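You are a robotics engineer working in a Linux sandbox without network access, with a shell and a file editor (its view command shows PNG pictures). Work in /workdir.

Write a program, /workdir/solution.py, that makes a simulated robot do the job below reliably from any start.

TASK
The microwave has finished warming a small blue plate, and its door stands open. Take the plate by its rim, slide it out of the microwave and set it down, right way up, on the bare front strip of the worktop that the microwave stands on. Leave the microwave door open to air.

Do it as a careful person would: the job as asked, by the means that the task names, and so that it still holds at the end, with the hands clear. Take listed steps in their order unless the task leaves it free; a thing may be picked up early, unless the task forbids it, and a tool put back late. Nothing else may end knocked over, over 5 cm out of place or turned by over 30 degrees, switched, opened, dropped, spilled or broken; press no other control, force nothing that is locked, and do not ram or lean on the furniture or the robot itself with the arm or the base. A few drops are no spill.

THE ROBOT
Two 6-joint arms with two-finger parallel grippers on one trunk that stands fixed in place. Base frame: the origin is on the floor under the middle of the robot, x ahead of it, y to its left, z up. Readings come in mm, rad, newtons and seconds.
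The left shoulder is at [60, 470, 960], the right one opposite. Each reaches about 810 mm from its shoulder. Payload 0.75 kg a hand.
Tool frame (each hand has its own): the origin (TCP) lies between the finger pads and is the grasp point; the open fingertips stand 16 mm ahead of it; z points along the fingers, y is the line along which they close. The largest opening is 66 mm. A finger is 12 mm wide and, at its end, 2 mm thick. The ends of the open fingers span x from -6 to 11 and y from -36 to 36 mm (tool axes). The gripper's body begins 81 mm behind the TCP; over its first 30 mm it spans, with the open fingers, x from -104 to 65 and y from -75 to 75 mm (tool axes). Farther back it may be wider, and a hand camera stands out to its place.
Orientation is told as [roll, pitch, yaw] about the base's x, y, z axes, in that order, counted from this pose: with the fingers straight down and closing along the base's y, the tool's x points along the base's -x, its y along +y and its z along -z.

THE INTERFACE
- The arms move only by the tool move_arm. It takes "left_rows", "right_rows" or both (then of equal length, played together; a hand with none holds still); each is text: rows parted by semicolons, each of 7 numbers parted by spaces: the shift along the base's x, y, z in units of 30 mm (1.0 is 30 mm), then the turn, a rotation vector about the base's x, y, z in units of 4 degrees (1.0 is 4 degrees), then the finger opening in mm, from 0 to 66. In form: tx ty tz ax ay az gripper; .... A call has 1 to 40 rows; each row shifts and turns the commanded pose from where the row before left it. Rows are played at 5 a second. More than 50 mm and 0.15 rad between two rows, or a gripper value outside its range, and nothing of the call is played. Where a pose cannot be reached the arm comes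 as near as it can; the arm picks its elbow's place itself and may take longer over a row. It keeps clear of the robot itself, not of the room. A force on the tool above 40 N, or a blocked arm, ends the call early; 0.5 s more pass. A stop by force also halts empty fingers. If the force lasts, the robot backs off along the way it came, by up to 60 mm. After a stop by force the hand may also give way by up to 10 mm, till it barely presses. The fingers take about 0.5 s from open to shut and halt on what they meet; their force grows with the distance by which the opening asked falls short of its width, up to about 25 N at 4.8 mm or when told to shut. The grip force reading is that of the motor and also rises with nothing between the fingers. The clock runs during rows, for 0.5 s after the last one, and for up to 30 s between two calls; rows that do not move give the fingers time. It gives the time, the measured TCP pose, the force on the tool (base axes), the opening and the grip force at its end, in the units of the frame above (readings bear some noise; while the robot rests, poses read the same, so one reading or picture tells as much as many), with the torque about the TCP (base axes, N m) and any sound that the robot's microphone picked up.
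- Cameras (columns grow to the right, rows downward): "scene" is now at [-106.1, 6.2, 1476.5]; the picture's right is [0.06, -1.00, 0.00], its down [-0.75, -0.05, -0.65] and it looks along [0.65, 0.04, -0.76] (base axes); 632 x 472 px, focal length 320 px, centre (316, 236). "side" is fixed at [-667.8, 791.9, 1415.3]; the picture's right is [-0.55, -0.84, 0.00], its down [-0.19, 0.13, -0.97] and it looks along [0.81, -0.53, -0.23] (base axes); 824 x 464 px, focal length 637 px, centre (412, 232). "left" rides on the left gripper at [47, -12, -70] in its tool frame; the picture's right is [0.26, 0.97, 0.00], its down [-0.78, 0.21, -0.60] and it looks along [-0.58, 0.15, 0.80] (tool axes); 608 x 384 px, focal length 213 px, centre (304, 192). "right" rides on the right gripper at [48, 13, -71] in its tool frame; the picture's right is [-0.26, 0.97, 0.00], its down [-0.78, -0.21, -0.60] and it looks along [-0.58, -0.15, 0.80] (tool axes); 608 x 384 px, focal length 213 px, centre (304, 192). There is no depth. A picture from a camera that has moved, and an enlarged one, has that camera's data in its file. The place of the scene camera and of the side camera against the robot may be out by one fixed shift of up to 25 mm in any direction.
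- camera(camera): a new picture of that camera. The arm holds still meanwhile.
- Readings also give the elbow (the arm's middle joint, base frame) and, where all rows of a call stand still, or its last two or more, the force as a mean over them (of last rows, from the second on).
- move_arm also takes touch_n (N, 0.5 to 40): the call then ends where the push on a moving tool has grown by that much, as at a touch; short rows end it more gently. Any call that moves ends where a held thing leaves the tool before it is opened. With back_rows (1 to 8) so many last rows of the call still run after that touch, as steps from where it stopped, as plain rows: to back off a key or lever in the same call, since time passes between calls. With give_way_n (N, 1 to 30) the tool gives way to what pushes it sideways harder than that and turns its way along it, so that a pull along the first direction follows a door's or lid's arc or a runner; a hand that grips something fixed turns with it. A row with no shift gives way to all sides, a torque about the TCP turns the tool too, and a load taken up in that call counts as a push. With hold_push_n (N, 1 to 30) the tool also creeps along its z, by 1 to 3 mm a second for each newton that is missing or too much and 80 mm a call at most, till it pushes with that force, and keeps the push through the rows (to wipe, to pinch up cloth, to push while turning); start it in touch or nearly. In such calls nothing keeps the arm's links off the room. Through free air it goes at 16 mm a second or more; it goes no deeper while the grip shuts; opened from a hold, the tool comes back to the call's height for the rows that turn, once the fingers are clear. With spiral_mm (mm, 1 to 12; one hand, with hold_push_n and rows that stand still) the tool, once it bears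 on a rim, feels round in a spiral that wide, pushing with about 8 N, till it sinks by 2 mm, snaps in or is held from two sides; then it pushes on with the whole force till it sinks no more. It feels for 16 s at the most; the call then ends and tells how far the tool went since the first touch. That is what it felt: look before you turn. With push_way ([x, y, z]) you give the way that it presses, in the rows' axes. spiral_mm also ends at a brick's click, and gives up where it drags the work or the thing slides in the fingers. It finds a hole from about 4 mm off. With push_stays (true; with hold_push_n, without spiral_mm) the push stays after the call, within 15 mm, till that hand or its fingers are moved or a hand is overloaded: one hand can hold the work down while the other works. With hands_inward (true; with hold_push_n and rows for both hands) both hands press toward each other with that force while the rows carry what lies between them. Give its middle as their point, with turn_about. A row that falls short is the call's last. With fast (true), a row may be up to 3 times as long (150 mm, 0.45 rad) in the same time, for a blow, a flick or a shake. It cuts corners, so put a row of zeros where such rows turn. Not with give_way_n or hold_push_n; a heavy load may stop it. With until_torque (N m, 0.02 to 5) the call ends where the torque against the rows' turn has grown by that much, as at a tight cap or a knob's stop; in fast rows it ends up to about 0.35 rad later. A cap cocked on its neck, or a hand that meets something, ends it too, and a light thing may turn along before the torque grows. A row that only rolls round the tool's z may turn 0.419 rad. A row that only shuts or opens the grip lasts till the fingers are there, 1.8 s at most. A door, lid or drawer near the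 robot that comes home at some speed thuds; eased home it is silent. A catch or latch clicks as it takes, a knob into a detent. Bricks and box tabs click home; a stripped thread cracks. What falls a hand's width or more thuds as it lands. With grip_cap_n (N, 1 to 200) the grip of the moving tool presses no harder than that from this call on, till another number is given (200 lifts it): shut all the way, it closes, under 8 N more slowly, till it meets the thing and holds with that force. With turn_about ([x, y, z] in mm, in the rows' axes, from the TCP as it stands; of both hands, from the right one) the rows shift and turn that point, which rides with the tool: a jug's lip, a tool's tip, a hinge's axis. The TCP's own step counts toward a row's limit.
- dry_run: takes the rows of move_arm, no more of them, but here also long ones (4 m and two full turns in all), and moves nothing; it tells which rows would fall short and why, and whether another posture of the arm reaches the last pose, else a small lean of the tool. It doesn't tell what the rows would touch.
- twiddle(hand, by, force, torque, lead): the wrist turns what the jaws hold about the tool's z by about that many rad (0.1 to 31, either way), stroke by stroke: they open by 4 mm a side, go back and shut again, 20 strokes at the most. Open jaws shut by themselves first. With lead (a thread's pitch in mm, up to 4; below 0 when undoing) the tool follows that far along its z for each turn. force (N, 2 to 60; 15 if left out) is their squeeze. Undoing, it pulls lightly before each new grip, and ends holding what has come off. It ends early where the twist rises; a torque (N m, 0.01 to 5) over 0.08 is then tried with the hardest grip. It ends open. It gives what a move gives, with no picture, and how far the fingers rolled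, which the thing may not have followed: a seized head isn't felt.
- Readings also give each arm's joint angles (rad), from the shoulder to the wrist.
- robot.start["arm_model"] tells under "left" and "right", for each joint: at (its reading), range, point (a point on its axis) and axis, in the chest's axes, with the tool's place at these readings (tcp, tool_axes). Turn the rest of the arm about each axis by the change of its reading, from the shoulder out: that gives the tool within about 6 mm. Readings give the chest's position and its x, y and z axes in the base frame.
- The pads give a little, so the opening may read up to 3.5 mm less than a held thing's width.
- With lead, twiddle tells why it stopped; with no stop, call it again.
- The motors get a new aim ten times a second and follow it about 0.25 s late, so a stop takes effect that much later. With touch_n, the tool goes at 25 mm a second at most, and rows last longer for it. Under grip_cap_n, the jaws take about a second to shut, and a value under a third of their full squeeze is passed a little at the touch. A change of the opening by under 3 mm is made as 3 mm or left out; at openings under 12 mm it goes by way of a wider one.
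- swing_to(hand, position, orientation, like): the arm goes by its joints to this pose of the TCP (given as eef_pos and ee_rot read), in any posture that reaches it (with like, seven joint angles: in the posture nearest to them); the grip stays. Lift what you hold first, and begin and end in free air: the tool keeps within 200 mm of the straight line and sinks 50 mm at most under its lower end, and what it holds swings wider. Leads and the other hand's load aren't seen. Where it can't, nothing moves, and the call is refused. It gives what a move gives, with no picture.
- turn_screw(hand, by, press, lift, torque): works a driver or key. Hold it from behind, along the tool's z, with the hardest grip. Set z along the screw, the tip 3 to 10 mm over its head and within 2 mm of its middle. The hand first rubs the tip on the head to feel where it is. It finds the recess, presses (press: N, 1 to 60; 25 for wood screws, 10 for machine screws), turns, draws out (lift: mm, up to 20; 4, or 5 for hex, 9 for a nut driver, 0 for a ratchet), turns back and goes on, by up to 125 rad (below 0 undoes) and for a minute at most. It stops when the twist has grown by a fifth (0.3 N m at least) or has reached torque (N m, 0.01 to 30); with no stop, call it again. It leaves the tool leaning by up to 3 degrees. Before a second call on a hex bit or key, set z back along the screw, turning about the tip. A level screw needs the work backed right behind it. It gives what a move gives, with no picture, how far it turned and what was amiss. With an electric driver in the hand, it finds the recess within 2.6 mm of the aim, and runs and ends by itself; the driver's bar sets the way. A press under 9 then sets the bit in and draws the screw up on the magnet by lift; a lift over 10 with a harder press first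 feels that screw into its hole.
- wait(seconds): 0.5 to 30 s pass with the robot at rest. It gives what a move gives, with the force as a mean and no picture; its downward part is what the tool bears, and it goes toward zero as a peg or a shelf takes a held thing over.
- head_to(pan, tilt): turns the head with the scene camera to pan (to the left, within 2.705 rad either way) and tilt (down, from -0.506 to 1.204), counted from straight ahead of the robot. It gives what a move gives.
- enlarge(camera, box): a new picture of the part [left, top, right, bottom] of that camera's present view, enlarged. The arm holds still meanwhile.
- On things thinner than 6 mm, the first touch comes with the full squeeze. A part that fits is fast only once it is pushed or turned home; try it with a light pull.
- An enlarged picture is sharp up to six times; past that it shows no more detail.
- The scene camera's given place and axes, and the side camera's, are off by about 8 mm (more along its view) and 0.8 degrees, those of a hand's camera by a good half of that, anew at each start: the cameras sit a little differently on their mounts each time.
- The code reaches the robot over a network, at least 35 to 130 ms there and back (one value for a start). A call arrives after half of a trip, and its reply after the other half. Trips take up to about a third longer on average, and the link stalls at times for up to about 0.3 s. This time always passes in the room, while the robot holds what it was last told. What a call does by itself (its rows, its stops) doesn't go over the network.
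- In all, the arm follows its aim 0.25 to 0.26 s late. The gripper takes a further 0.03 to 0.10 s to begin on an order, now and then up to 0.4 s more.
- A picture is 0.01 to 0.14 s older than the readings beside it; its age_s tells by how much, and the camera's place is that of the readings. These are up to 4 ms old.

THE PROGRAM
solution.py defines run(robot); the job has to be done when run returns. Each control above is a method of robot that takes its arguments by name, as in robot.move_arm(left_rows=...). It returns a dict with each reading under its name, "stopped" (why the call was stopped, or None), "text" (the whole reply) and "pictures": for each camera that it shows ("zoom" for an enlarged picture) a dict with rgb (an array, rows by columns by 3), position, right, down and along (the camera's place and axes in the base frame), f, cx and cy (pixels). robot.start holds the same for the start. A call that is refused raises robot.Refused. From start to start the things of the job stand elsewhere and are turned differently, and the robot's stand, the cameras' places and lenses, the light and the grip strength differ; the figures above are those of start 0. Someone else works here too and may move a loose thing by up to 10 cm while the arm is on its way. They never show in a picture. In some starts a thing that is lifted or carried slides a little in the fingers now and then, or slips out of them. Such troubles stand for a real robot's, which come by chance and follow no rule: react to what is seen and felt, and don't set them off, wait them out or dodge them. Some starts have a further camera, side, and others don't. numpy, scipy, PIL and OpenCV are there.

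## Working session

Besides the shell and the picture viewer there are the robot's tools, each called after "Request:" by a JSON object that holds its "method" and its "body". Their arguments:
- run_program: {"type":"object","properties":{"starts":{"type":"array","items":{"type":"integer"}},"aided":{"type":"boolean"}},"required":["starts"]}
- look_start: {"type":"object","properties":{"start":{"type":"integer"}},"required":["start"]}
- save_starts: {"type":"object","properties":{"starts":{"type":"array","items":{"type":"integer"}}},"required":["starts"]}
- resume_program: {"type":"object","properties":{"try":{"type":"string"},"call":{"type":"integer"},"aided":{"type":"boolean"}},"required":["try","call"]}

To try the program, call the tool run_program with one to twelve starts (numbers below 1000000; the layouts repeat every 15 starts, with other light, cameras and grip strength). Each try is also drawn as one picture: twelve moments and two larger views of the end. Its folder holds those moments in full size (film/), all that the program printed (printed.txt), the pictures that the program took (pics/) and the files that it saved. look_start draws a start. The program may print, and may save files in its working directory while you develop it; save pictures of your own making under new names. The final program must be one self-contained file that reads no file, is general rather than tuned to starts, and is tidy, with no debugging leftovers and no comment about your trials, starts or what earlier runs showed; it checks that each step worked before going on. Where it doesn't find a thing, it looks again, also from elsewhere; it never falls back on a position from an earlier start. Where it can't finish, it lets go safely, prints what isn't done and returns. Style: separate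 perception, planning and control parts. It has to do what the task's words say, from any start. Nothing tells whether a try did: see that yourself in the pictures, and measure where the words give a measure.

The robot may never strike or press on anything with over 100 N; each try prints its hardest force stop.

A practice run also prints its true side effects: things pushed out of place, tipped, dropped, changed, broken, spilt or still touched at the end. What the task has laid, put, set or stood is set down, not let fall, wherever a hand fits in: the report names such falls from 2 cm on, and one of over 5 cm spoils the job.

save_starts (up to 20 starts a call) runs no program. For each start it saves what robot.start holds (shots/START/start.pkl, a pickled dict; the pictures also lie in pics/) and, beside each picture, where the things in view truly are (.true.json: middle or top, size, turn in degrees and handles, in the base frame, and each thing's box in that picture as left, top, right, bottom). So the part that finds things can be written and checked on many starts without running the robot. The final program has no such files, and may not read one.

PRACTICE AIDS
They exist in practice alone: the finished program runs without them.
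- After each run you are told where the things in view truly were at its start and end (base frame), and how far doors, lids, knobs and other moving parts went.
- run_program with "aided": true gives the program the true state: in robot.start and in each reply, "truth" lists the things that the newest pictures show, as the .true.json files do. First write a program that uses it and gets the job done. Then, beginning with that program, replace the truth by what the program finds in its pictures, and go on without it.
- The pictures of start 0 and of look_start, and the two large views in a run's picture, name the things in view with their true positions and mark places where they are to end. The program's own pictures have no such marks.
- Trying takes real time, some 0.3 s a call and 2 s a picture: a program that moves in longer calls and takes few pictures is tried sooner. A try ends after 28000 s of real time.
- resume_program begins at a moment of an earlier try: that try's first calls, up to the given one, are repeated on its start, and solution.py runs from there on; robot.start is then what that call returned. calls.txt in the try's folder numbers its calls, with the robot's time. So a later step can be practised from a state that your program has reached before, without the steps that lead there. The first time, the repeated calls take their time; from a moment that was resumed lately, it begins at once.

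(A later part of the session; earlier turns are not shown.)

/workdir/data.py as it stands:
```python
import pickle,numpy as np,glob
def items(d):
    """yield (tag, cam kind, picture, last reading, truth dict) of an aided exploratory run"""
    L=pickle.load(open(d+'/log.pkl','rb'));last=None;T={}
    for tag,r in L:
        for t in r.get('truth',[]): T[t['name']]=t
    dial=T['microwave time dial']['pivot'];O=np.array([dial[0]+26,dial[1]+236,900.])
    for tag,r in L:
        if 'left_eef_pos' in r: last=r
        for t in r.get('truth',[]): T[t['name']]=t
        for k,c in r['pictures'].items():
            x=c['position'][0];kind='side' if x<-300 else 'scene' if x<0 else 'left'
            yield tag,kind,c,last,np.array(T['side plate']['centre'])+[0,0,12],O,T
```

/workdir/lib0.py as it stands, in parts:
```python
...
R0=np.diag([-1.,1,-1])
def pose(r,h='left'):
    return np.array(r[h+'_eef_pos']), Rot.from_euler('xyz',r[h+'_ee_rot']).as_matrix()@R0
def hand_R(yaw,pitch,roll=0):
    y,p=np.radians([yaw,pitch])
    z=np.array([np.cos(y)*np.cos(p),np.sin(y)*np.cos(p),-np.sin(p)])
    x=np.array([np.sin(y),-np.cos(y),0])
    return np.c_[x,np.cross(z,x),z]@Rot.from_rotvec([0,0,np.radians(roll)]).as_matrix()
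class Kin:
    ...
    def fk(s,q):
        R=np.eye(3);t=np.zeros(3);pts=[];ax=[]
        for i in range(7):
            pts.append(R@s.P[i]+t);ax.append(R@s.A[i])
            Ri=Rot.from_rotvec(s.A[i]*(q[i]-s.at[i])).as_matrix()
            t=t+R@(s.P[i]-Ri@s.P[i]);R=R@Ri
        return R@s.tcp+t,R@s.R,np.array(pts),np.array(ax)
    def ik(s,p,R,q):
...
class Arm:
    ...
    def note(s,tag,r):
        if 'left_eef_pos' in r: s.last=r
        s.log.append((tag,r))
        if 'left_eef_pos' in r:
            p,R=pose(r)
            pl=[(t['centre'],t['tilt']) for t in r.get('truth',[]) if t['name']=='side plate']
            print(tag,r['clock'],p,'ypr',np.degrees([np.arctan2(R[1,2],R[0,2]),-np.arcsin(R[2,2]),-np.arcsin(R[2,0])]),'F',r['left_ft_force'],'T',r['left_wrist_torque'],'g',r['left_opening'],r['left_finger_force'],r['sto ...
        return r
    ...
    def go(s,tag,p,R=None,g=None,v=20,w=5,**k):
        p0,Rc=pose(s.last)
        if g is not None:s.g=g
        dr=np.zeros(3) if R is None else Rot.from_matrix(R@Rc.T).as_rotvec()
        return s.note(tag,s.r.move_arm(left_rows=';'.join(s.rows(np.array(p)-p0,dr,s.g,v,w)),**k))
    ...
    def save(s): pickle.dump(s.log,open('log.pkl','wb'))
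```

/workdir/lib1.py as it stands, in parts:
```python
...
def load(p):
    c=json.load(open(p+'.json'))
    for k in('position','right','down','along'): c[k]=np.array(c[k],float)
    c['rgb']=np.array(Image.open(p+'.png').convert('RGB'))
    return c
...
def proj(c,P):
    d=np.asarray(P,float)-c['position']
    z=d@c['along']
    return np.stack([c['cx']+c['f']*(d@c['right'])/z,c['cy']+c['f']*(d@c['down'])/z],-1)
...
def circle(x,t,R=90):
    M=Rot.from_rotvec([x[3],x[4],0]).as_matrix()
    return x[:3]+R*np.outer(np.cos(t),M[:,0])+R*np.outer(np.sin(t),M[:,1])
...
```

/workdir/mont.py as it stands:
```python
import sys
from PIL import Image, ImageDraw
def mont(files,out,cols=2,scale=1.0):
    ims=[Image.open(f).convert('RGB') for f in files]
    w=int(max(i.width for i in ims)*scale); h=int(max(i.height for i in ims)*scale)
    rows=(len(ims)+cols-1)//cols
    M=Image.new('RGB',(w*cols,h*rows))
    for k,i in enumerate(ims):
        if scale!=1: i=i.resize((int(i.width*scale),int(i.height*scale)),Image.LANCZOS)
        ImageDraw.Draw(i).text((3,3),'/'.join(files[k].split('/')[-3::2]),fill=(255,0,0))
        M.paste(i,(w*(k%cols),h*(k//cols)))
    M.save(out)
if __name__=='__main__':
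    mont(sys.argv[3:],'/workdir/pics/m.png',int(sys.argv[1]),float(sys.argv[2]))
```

View /workdir/pics/m.png

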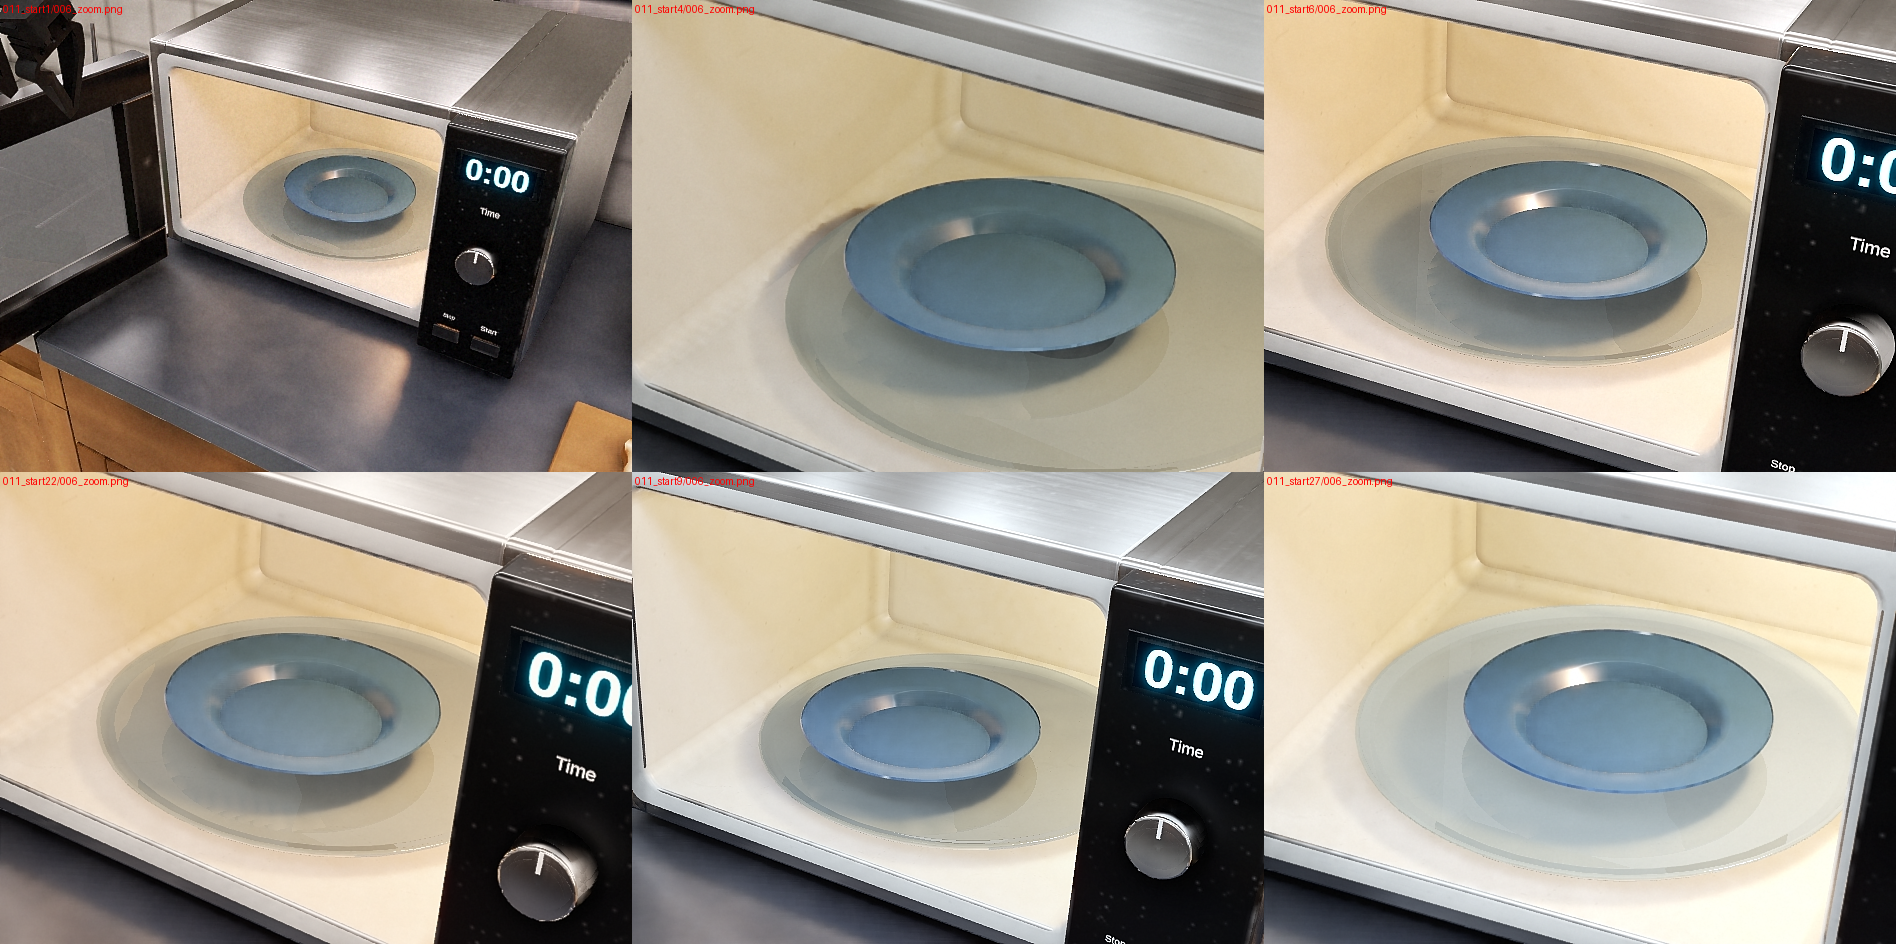

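```bash
cd /workdir && cat > t.py <<'E'
from data import *; from util import *; import cv2
from mont import mont
LINES={
'sill':((0,150,32),(0,-150,32)),
'lint':((0,140,270),(0,-140,270)),
'top':((0,150,283),(0,-150,283)),
'left':((0,182,60),(0,182,260)),
'panL':((-26,-184,50),(-26,-184,270)),
'panR':((-26,-296,50),(-26,-296,270)),
'panB':((-26,-190,20),(-26,-290,20)),
'edge':((-210,150,0),(-210,-300,0)),
'edge2':((-210,150,-38),(-210,-300,-38)),
}
fs=[]
for s in (4,6,22,9,11,27):
    for tag,kind,c,last,P,O,T in items(f'runs/011_start{s}'):
        if tag=='zscene':
            im=c['rgb'].copy()
            for a,b in LINES.values():
                for p in proj(c,O+np.linspace(a,b,15)): cv2.circle(im,tuple(np.round(p-.5).astype(int)),1,(255,0,0),-1)
            f=f'pics/w{s}.png';Image.fromarray(im).save(f);fs.append(f);print(s,O,P-O,c['position'],c['f']);break
mont(fs,'pics/m.png',3,1.0)
E
python3 t.py
```

```text
4 [510. 438. 900.] [173.  36.  76.] [-111.1   63.7 1499.2] 736.2
6 [610. 387. 900.] [158. -14.  76.] [-104.6   52.2 1499. ] 784.7
22 [510. 487. 900.] [158.  12.  76.] [-114.5   68.3 1498.9] 755.1
9 [610. 488. 900.] [150.  21.  76.] [-110.2   61.9 1498.9] 816.9
11 [510. 387. 900.] [165.   7.  76.] [-107.9   58.4 1499. ] 721.3
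27 [560. 337. 900.] [164.  -6.  76.] [-103.    49.4 1499.2] 738.7
```

View /workdir/pics/m.png

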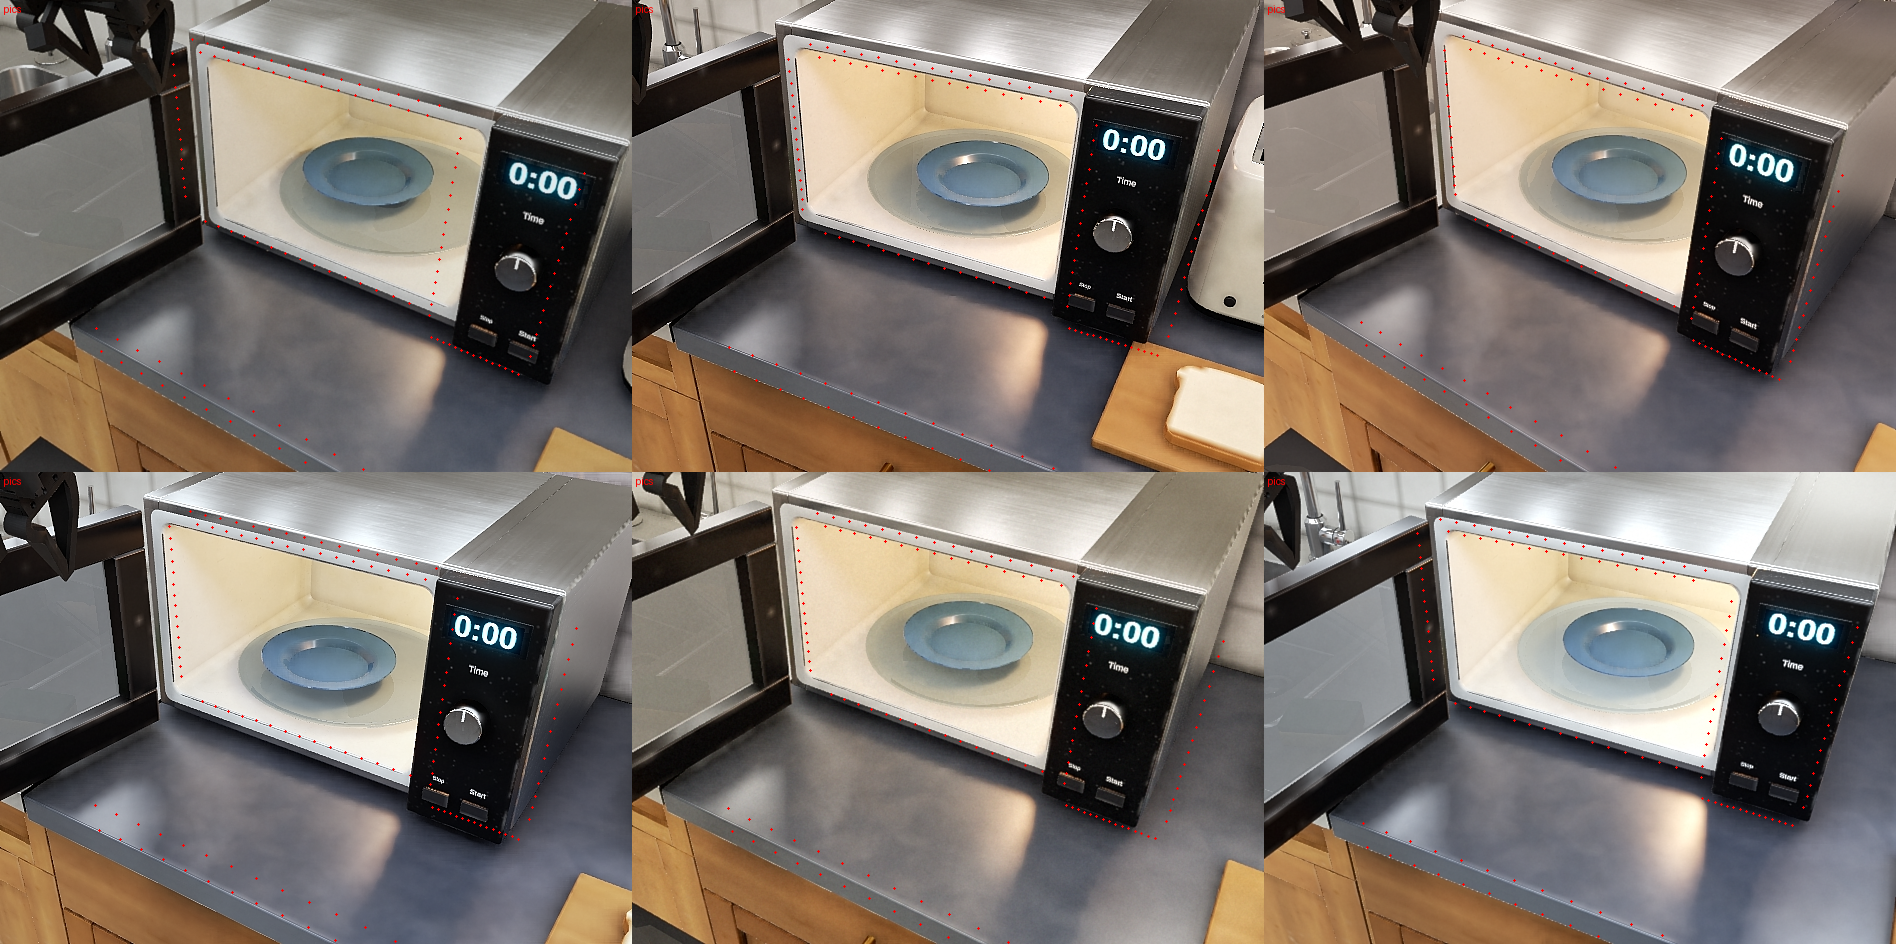

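```bash
cd /workdir && cut -c1-220 runs/009_start2/calls.txt | head -70; cat > t.py <<'E'
from data import *
import glob
for d in sorted(glob.glob('runs/0*')):
    try:
        P=[tuple(P-O) for tag,kind,c,last,P,O,T in items(d)]
        u=[P[0]]+[b for a,b in zip(P,P[1:]) if np.linalg.norm(np.subtract(a,b))>3]
        print(d,np.array(u[:3]).tolist())
    except Exception as e: print(d,'-')
E
python3 t.py
```

```text
1 2.2 s move_arm
2 3.9 s move_arm
3 5.3 s head_to
4 8.2 s move_arm
5 10.3 s move_arm
6 12.4 s move_arm
7 12.5 s camera
8 12.7 s enlarge
9 12.8 s enlarge
10 14.1 s move_arm
11 14.9 s move_arm
12 15.6 s move_arm
13 15.7 s camera
14 17.2 s move_arm
15 17.3 s camera
16 18.6 s move_arm
17 18.7 s camera
18 19.8 s move_arm
19 19.9 s camera
20 21.2 s move_arm
21 21.3 s camera
22 22.6 s move_arm
23 22.7 s camera
24 24.1 s move_arm
25 24.1 s camera
26 29.6 s wait
27 30.7 s wait
28 32.0 s move_arm
29 32.1 s camera
30 33.5 s move_arm
31 33.5 s camera
32 34.8 s move_arm
33 34.9 s camera
34 36.6 s move_arm
35 36.7 s camera
36 47.2 s wait
37 47.3 s camera
38 50.1 s move_arm
39 50.1 s camera
40 52.9 s move_arm
41 52.9 s camera
42 54.9 s move_arm
43 54.9 s camera
44 55.0 s enlarge
45 55.0 s enlarge
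46 56.4 s move_arm
47 56.5 s camera
48 57.8 s move_arm
49 57.9 s camera
50 59.2 s move_arm
51 59.3 s camera
52 60.6 s move_arm
53 60.7 s camera
54 62.0 s move_arm
55 62.1 s camera
56 63.5 s move_arm
57 63.5 s camera
58 64.9 s move_arm
59 65.9 s wait
60 67.2 s move_arm
61 67.3 s camera
62 68.1 s move_arm
63 68.1 s camera
64 68.8 s move_arm
65 68.9 s camera
66 69.7 s move_arm
67 69.7 s camera
68 70.5 s move_arm
69 70.5 s camera
70 71.3 s move_arm
runs/002_start0 -
runs/003_start0 [[156.0, 7.0, 76.0]]
runs/004_start0 [[158.0, 37.0, 76.0]]
runs/004_start12 [[164.0, -6.0, 76.0]]
runs/004_start7 [[158.0, 12.0, 76.0]]
runs/004_start8 [[159.0, 15.0, 76.0]]
runs/005_start2 [[159.0, -13.0, 76.0]]
runs/006_start2 -
runs/007_start2 [[159.0, -13.0, 76.0]]
runs/008_start2 [[160.0, -13.0, 80.0], [161.0, -13.0, 89.0], [162.0, -13.0, 100.0]]
runs/009_start2 [[-106.0, -44.0, 24.0], [-99.0, -45.0, 24.0]]
runs/010_start2 -
runs/011_start1 [[167.0, 3.0, 76.0]]
runs/011_start11 [[165.0, 7.0, 76.0]]
runs/011_start22 [[158.0, 12.0, 76.0], [170.0, -16.0, 76.0]]
runs/011_start27 [[164.0, -6.0, 76.0]]
runs/011_start4 [[173.0, 36.0, 76.0], [167.0, 7.0, 76.0], [165.0, 0.0, 76.0]]
runs/011_start6 [[158.0, -14.0, 76.0]]
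runs/011_start9 [[150.0, 21.0, 76.0]]
```

```bash
cd /workdir && cat > e2.py <<'E'
def run(robot):
    a=Arm(robot)
    cmd=list(pose(robot.start))
    mv=robot.move_arm
    class W:
        start=robot.start
        def move_arm(s,left_rows,**k):
            for row in left_rows.split(';'):
                v=np.array(row.split(),float);cmd[0]=cmd[0]+30*v[:3];cmd[1]=Rot.from_rotvec(np.radians(4*v[3:6])).as_matrix()@cmd[1]
            r=mv(left_rows=left_rows,**k);r['cmd']=tuple(cmd);return r
    a.r=W()
    def quiet(tag,r):
        if 'left_eef_pos' in r: a.last=r
        a.log.append((tag,r))
        if 'out of reach' in r['text'] or r['stopped']: print(tag,r['text'][-200:])
        return r
    a.note=quiet
    def plate(r): return np.array([t for t in r['truth'] if t['name']=='side plate'][0]['centre'])+[0,0,12]
    e=[t for t in robot.start['truth'] if t['name']=='left worktop'][0]['top']
    O=np.array([e[0]+80,e[1]+988,900.]);c=plate(robot.start)
    try:
        p,R=pose(a.last)
        az=np.arctan2(p[1]-470,p[0]-60)
        Ru=Rot.from_rotvec([0,-0.45,0]).as_matrix()@R0
        a.go('up',[p[0],p[1],1260],Rot.from_rotvec([0.45*np.sin(az),-0.45*np.cos(az),0]).as_matrix()@R0,v=30)
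        a.go('up',[280,500,1260],Ru,v=30)
        a.go('roll',[330,450,1260],hand_R(-4,35),v=30,w=8)
        q=np.array(a.last['left_joint angles'])
        R=hand_R(8,12);d=hand_R(8,0)[:,2]
        K=Kin(robot.start);P=np.array([O[0]-90,O[1]-25,1050]);q1,_=K.ik(P,R,[0.2,0,0,2.2,0.8,-0.4,0.8])
        rows=[];p0,R_0=pose(a.last)
        for t in np.linspace(0,1,25)[1:]:
            qq=q+(q1-q)*t;qq[0]=q[0]+(q1[0]-q[0])*min(1,3*t)
            p1,R1=K.fk(qq)[:2];rows+=a.rows(p1-p0,Rot.from_matrix(R1@R_0.T).as_rotvec(),40,45,8);p0,R_0=p1,R1
        a.g=40;a.note('joint',a.r.move_arm(left_rows=';'.join(rows)))
        a.go('pre',c-150*d+[0,0,75],hand_R(8,19))
        a.note('w',robot.wait(seconds=3))
        a.note('c',robot.camera(camera='left'))
        qc,_=K.ik(*cmd,a.last['left_joint angles'])
        for j in (0,1,3,4,5,6):
            st=np.radians(0.7 if j<4 else 1.4)
            for i,s in enumerate([1]*5+[-1]*10+[1]*10+[-1]*5):
                qc[j]+=s*st;p1,R1=K.fk(qc)[:2]
                a.note(f'j{j}',a.r.move_arm(left_rows=';'.join(a.rows(p1-cmd[0],Rot.from_matrix(R1@cmd[1].T).as_rotvec(),40,45,8))))
                if i in(4,14,24): a.note('c',robot.camera(camera='left'))
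    finally: a.save()
E
cat lib0.py lib1.py e2.py > solution.py
```

```text
(no output)
```

Request:
{"method": "run_program", "body": {"starts": [27,9,22], "aided": true}}

```text
start 27: the program ran to its end; ended at 163 s after 205 calls; force stops 0; side effects: none; picture: runs/012_start27/film.png
truly, at the start (base frame, mm): side plate middle [724.0, 331.0, 964.0], turned 109.0 degrees; left worktop top [480.0, -650.0, 900.0], turned -90.0 degrees; microwave door middle [348.0, 551.0, 1051.0], turned to 100.0 degrees (shut 0.0, open 100.0); soda maker head middle [449.0, -366.0, 1221.0], slid to 0.5 (shut 0.0, open 78.0); soda bottle middle [440.0, -366.0, 1010.0], turned -90.0 degrees; slice of bread middle [459.0, -161.0, 921.0]; bread board middle [460.0, -161.0, 907.0], turned -90.0 degrees; soda maker middle [490.0, -366.0, 1085.0], turned -90.0 degrees; sponge middle [450.0, 650.0, 916.0]; soda maker gas button middle [552.0, -366.0, 1273.0], slid to -0.0 (shut 0.0, open 3.0); toaster browning dial middle [621.0, -196.0, 938.0], turned to 100.0 degrees (shut 0.0, open 250.0); milk jug middle [470.0, -520.0, 950.0], turned -90.0 degrees; toaster cancel button middle [625.0, -136.0, 938.0], slid to -0.0 (shut 0.0, open 2.0); microwave time dial middle [523.0, 101.0, 1057.0], turned to 0.0 degrees (shut 0.0, open 330.0); microwave start button middle [532.0, 79.0, 949.0], slid to -0.0 (shut 0.0, open 2.0)
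truly, at the end (base frame, mm): side plate middle [724.0, 331.0, 964.0], turned 109.0 degrees; left worktop top [480.0, -650.0, 900.0], turned -90.0 degrees; microwave turntable middle [729.0, 337.0, 948.0], turned to 0.0 degrees (shut 0.0, open 90.0); microwave stop button middle [532.0, 123.0, 949.0], slid to -0.0 (shut 0.0, open 2.0); microwave time dial middle [523.0, 101.0, 1057.0], turned to 0.0 degrees (shut 0.0, open 330.0); soda maker head middle [449.0, -366.0, 1221.0], slid to 0.5 (shut 0.0, open 78.0); soda bottle middle [440.0, -366.0, 1010.0], turned -90.0 degrees; microwave start button middle [532.0, 79.0, 949.0], slid to -0.0 (shut 0.0, open 2.0); slice of bread middle [459.0, -161.0, 921.0]; china cupboard drawer middle [560.0, 217.0, 761.0], slid to 0.0 (shut 0.0, open 414.0); bread board middle [460.0, -161.0, 907.0], turned -90.0 degrees; soda maker middle [490.0, -366.0, 1085.0], turned -90.0 degrees; microwave door middle [348.0, 551.0, 1051.0], turned to 100.0 degrees (shut 0.0, open 100.0); soda maker gas button middle [552.0, -366.0, 1273.0], slid to -0.0 (shut 0.0, open 3.0); sponge middle [450.0, 650.0, 916.0]; toaster browning dial middle [621.0, -196.0, 938.0], turned to 100.0 degrees (shut 0.0, open 250.0)
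truly, parts that move: microwave door turns from 0 (shut) to 100 (open) degrees: 100 at the start, 100 to 100 on the way, 100 at the end; soda maker head slides from 0 (shut) to 78 (open) mm: 0.5 at the start, 0.5 to 0.5 on the way, 0.5 at the end; soda maker gas button slides from 0 (shut) to 3 (open) mm: -0 at the start, -0 to -0 on the way, -0 at the end; toaster browning dial turns from 0 (shut) to 250 (open) degrees: 100 at the start, 100 to 100 on the way, 100 at the end; toaster cancel button slides from 0 (shut) to 2 (open) mm: -0 at the start, -0 to -0 on the way, -0 at the end; microwave time dial turns from 0 (shut) to 330 (open) degrees: 0 at the start, 0 to 0 on the way, 0 at the end; microwave start button slides from 0 (shut) to 2 (open) mm: -0 at the start, -0 to -0 on the way, -0 at the end; microwave stop button slides from 0 (shut) to 2 (open) mm: -0 at the start, -0 to -0 on the way, -0 at the end

start 9: the program ran to its end; ended at 159 s after 205 calls; force stops 0; side effects: none; picture: runs/012_start9/film.png
truly, at the start (base frame, mm): side plate middle [760.0, 509.0, 964.0], turned 6.0 degrees; left worktop top [530.0, -500.0, 900.0], turned -90.0 degrees; microwave door middle [398.0, 702.0, 1051.0], turned to 100.0 degrees (shut 0.0, open 100.0); soda maker head middle [499.0, -202.0, 1221.0], slid to 0.6 (shut 0.0, open 78.0); soda bottle middle [490.0, -202.0, 1010.0], turned -90.0 degrees; sponge middle [500.0, 800.0, 916.0]; soda maker middle [540.0, -202.0, 1085.0], turned -90.0 degrees; slice of bread middle [509.0, 3.0, 921.0]; soda maker gas button middle [602.0, -202.0, 1273.0], slid to -0.0 (shut 0.0, open 3.0); bread board middle [510.0, 3.0, 907.0], turned -90.0 degrees; milk jug middle [520.0, -370.0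, 950.0], turned -90.0 degrees; microwave time dial middle [573.0, 252.0, 1057.0], turned to 0.0 degrees (shut 0.0, open 330.0)
truly, at the end (base frame, mm): side plate middle [760.0, 509.0, 964.0], turned 6.0 degrees; left worktop top [530.0, -500.0, 900.0], turned -90.0 degrees; microwave turntable middle [779.0, 488.0, 948.0], turned to 0.0 degrees (shut 0.0, open 90.0); microwave stop button middle [582.0, 274.0, 949.0], slid to -0.0 (shut 0.0, open 2.0); microwave time dial middle [573.0, 252.0, 1057.0], turned to 0.0 degrees (shut 0.0, open 330.0); soda maker head middle [499.0, -202.0, 1221.0], slid to 0.6 (shut 0.0, open 78.0); microwave start button middle [582.0, 230.0, 949.0], slid to -0.0 (shut 0.0, open 2.0); soda bottle middle [490.0, -202.0, 1010.0], turned -90.0 degrees; microwave door middle [398.0, 702.0, 1051.0], turned to 100.0 degrees (shut 0.0, open 100.0); china cupboard drawer middle [610.0, 367.0, 761.0], slid to 0.0 (shut 0.0, open 414.0); sponge middle [500.0, 800.0, 916.0]; soda maker middle [540.0, -202.0, 1085.0], turned -90.0 degrees; slice of bread middle [509.0, 3.0, 921.0]; soda maker gas button middle [602.0, -202.0, 1273.0], slid to -0.0 (shut 0.0, open 3.0); bread board middle [510.0, 3.0, 907.0], turned -90.0 degrees; milk jug middle [520.0, -370.0, 950.0], turned -90.0 degrees
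truly, parts that move: microwave door turns from 0 (shut) to 100 (open) degrees: 100 at the start, 100 to 100 on the way, 100 at the end; soda maker head slides from 0 (shut) to 78 (open) mm: 0.6 at the start, 0.6 to 0.6 on the way, 0.6 at the end; soda maker gas button slides from 0 (shut) to 3 (open) mm: -0 at the start, -0 to -0 on the way, -0 at the end; microwave time dial turns from 0 (shut) to 330 (open) degrees: 0 at the start, 0 to 0 on the way, 0 at the end; microwave stop button slides from 0 (shut) to 2 (open) mm: -0 at the start, -0 to -0 on the way, -0 at the end; microwave start button slides from 0 (shut) to 2 (open) mm: -0 at the start, -0 to -0 on the way, -0 at the end; microwave turntable turns from 0 (shut) to 90 (open) degrees: 0 at the start, 0 to 0 on the way, 0 at the end; china cupboard drawer slides from 0 (shut) to 414 (open) mm: 0 at the start, 0 to 0 on the way, 0 at the end

start 22: the program ran to its end; ended at 161 s after 205 calls; force stops 0; side effects: none; picture: runs/012_start22/film.png
truly, at the start (base frame, mm): side plate middle [668.0, 499.0, 964.0], turned -90.0 degrees; left worktop top [430.0, -500.0, 900.0], turned -90.0 degrees; microwave door middle [298.0, 702.0, 1051.0], turned to 100.0 degrees (shut 0.0, open 100.0); soda maker head middle [399.0, -228.0, 1221.0], slid to 0.5 (shut 0.0, open 78.0); soda bottle middle [390.0, -228.0, 1010.0], turned -90.0 degrees; soda maker middle [440.0, -228.0, 1085.0], turned -90.0 degrees; slice of bread middle [409.0, -23.0, 921.0]; bread board middle [410.0, -23.0, 907.0], turned -90.0 degrees; soda maker gas button middle [502.0, -228.0, 1273.0], slid to -0.0 (shut 0.0, open 3.0); milk jug middle [420.0, -370.0, 950.0], turned -90.0 degrees; sponge middle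 [400.0, 800.0, 916.0]; toaster browning dial middle [572.0, -58.0, 938.0], turned to 100.0 degrees (shut 0.0, open 250.0); toaster cancel button middle [575.0, 2.0, 938.0], slid to -0.0 (shut 0.0, open 2.0); microwave time dial middle [473.0, 251.0, 1057.0], turned to 0.0 degrees (shut 0.0, open 330.0); toaster lever middle [681.0, -28.0, 1026.0], slid to -0.0 (shut 0.0, open 76.0); microwave start button middle [482.0, 229.0, 949.0], slid to -0.0 (shut 0.0, open 2.0)
truly, at the end (base frame, mm): side plate middle [668.0, 499.0, 964.0], turned -90.0 degrees; left worktop top [430.0, -500.0, 900.0], turned -90.0 degrees; microwave turntable middle [679.0, 487.0, 948.0], turned to 0.0 degrees (shut 0.0, open 90.0); soda maker head middle [399.0, -228.0, 1221.0], slid to 0.5 (shut 0.0, open 78.0); soda bottle middle [390.0, -228.0, 1010.0], turned -90.0 degrees; microwave stop button middle [482.0, 273.0, 949.0], slid to -0.0 (shut 0.0, open 2.0); microwave time dial middle [473.0, 251.0, 1057.0], turned to 0.0 degrees (shut 0.0, open 330.0); microwave start button middle [482.0, 229.0, 949.0], slid to -0.0 (shut 0.0, open 2.0); soda maker middle [440.0, -228.0, 1085.0], turned -90.0 degrees; slice of bread middle [409.0, -23.0, 921.0]; bread board middle [410.0, -23.0, 907.0], turned -90.0 degrees; china cupboard drawer middle [510.0, 367.0, 761.0], slid to 0.0 (shut 0.0, open 414.0); soda maker gas button middle [502.0, -228.0, 1273.0], slid to -0.0 (shut 0.0, open 3.0); microwave door middle [298.0, 702.0, 1051.0], turned to 100.0 degrees (shut 0.0, open 100.0); milk jug middle [420.0, -370.0, 950.0], turned -90.0 degrees; toaster browning dial middle [572.0, -58.0, 938.0], turned to 100.0 degrees (shut 0.0, open 250.0)
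truly, parts that move: microwave door turns from 0 (shut) to 100 (open) degrees: 100 at the start, 100 to 100 on the way, 100 at the end; soda maker head slides from 0 (shut) to 78 (open) mm: 0.5 at the start, 0.5 to 0.5 on the way, 0.5 at the end; soda maker gas button slides from 0 (shut) to 3 (open) mm: -0 at the start, -0 to -0 on the way, -0 at the end; toaster browning dial turns from 0 (shut) to 250 (open) degrees: 100 at the start, 100 to 100 on the way, 100 at the end; toaster cancel button slides from 0 (shut) to 2 (open) mm: -0 at the start, -0 to -0 on the way, -0 at the end; microwave time dial turns from 0 (shut) to 330 (open) degrees: 0 at the start, 0 to 0 on the way, 0 at the end; toaster lever slides from 0 (shut) to 76 (open) mm: -0 at the start, -0 to -0 on the way, -0 at the end; microwave start button slides from 0 (shut) to 2 (open) mm: -0 at the start, -0 to -0 on the way, -0 at the end
```

```bash
cd /workdir && cat > t.py <<'E'
from lib0 import *
from PIL import Image,ImageDraw
im=Image.new('RGB',(1800,900),'white');D=ImageDraw.Draw(im)
for row,s in enumerate((27,9,22)):
    st=pickle.load(open(f'shots/{s%15}/start.pkl','rb'));K=Kin(st)
    L=pickle.load(open(f'runs/012_start{s}/log.pkl','rb'))
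    for col,j in enumerate((0,1,3,4,5,6)):
        X=[]
        for tag,r in L:
            if tag==f'j{j}':
                q=np.array(r['left_joint angles']);qm,_=K.ik(*pose(r),q);qc,_=K.ik(*r['cmd'],q)
                X.append(np.degrees(np.r_[qc,qm,q]))
        X=np.array(X);c=X[:,j]-X[:,j].mean();m=X[:,7+j]-X[:,j].mean()
        sc=35 if j<4 else 18
        o=np.array([150+300*col,150+300*row])
        D.line([tuple(o+[-140,140]),tuple(o+[140,-140])],fill='gray')
        pts=[tuple(o+[a*sc,-b*sc]) for a,b in zip(c,m)];D.line(pts,fill='blue')
        for p in pts: D.ellipse([p[0]-2,p[1]-2,p[0]+2,p[1]+2],fill='red')
        e=c-m;print(s,j,'e range',e.min().round(2),e.max().round(2),'others moved',np.ptp(X[:,7:14],axis=0).round(1),'ik-read',(X[:,7:14]-X[:,14:]).mean(0).round(1))
im.save('pics/m.png')
E
python3 t.py
```

```text
27 0 e range -0.75 -0.17 others moved [6.7 0.1 0.  0.3 1.1 0.4 1. ] ik-read [-0.  -0.   0.   0.  -0.1  0.   0.1]
27 1 e range -2.23 0.03 others moved [0.1 5.2 0.  0.2 1.1 0.3 1.1] ik-read [-0.   0.   0.   0.  -0.1  0.   0.1]
27 3 e range -0.56 0.73 others moved [0.2 0.2 0.  6.5 1.1 0.3 1.3] ik-read [-0.  -0.   0.   0.1 -0.1  0.   0.1]
27 4 e range -2.61 -0.78 others moved [ 0.1  0.1  0.   0.4 14.8  0.4  1.1] ik-read [-0.1 -0.   0.   0.1 -0.1  0.   0.1]
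27 5 e range 0.47 1.54 others moved [ 0.1  0.1  0.   0.1  1.4 13.3  1.5] ik-read [-0.   0.   0.   0.1 -0.   0.   0.1]
27 6 e range 0.17 2.21 others moved [ 0.1  0.1  0.   0.1  1.   0.4 13. ] ik-read [ 0.  -0.   0.   0.1 -0.   0.   0.1]
9 0 e range -0.87 -0.14 others moved [6.5 0.4 0.  0.4 3.7 0.6 4. ] ik-read [ 0.  -0.   0.   0.   0.1 -0.  -0.1]
9 1 e range -1.61 0.74 others moved [0.3 4.9 0.  0.2 5.6 0.5 5.7] ik-read [ 0.  -0.   0.   0.   0.1 -0.  -0.1]
9 3 e range -0.5 0.82 others moved [0.1 0.2 0.  6.4 4.4 0.6 4.2] ik-read [ 0.  -0.   0.   0.   0.1 -0.  -0.1]
9 4 e range -12.8 -9.88 others moved [ 0.1  0.1  0.   0.1 16.   0.5  3.1] ik-read [ 0.  -0.1  0.   0.   0.1 -0.1 -0.1]
9 5 e range -1.6 0.1 others moved [ 0.1  0.1  0.   0.1 17.1 12.5 16.9] ik-read [ 0.  -0.1  0.   0.   0.1 -0.  -0.1]
9 6 e range 9.06 12.88 others moved [ 0.2  0.1  0.   0.2  4.   0.9 15.3] ik-read [ 0.  -0.1  0.   0.   0.2 -0.  -0.1]
22 0 e range -1.08 -0.25 others moved [6.8 0.2 0.  0.2 3.5 0.9 3. ] ik-read [ 0.   0.   0.   0.  -0.1 -0.   0.1]
22 1 e range -1.35 0.93 others moved [0.5 5.3 0.  0.1 4.2 0.6 4.1] ik-read [ 0.  0.  0. -0. -0. -0.  0.]
22 3 e range -0.53 0.96 others moved [0.4 0.2 0.  6.2 4.3 0.9 3.6] ik-read [ 0. -0.  0.  0.  0. -0. -0.]
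22 4 e range -9.6 -5.3 others moved [ 0.4  0.1  0.   0.4 14.7  0.8  3.2] ik-read [-0.  -0.   0.   0.  -0.1 -0.   0.1]
22 5 e range -1.2 -0.05 others moved [ 0.3  0.2  0.   0.2  9.3 13.5  9. ] ik-read [-0. -0.  0. -0. -0. -0.  0.]
22 6 e range 5.3 8.38 others moved [ 0.3  0.1  0.   0.1  3.5  0.6 12.7] ik-read [ 0. -0.  0. -0. -0. -0.  0.]
```

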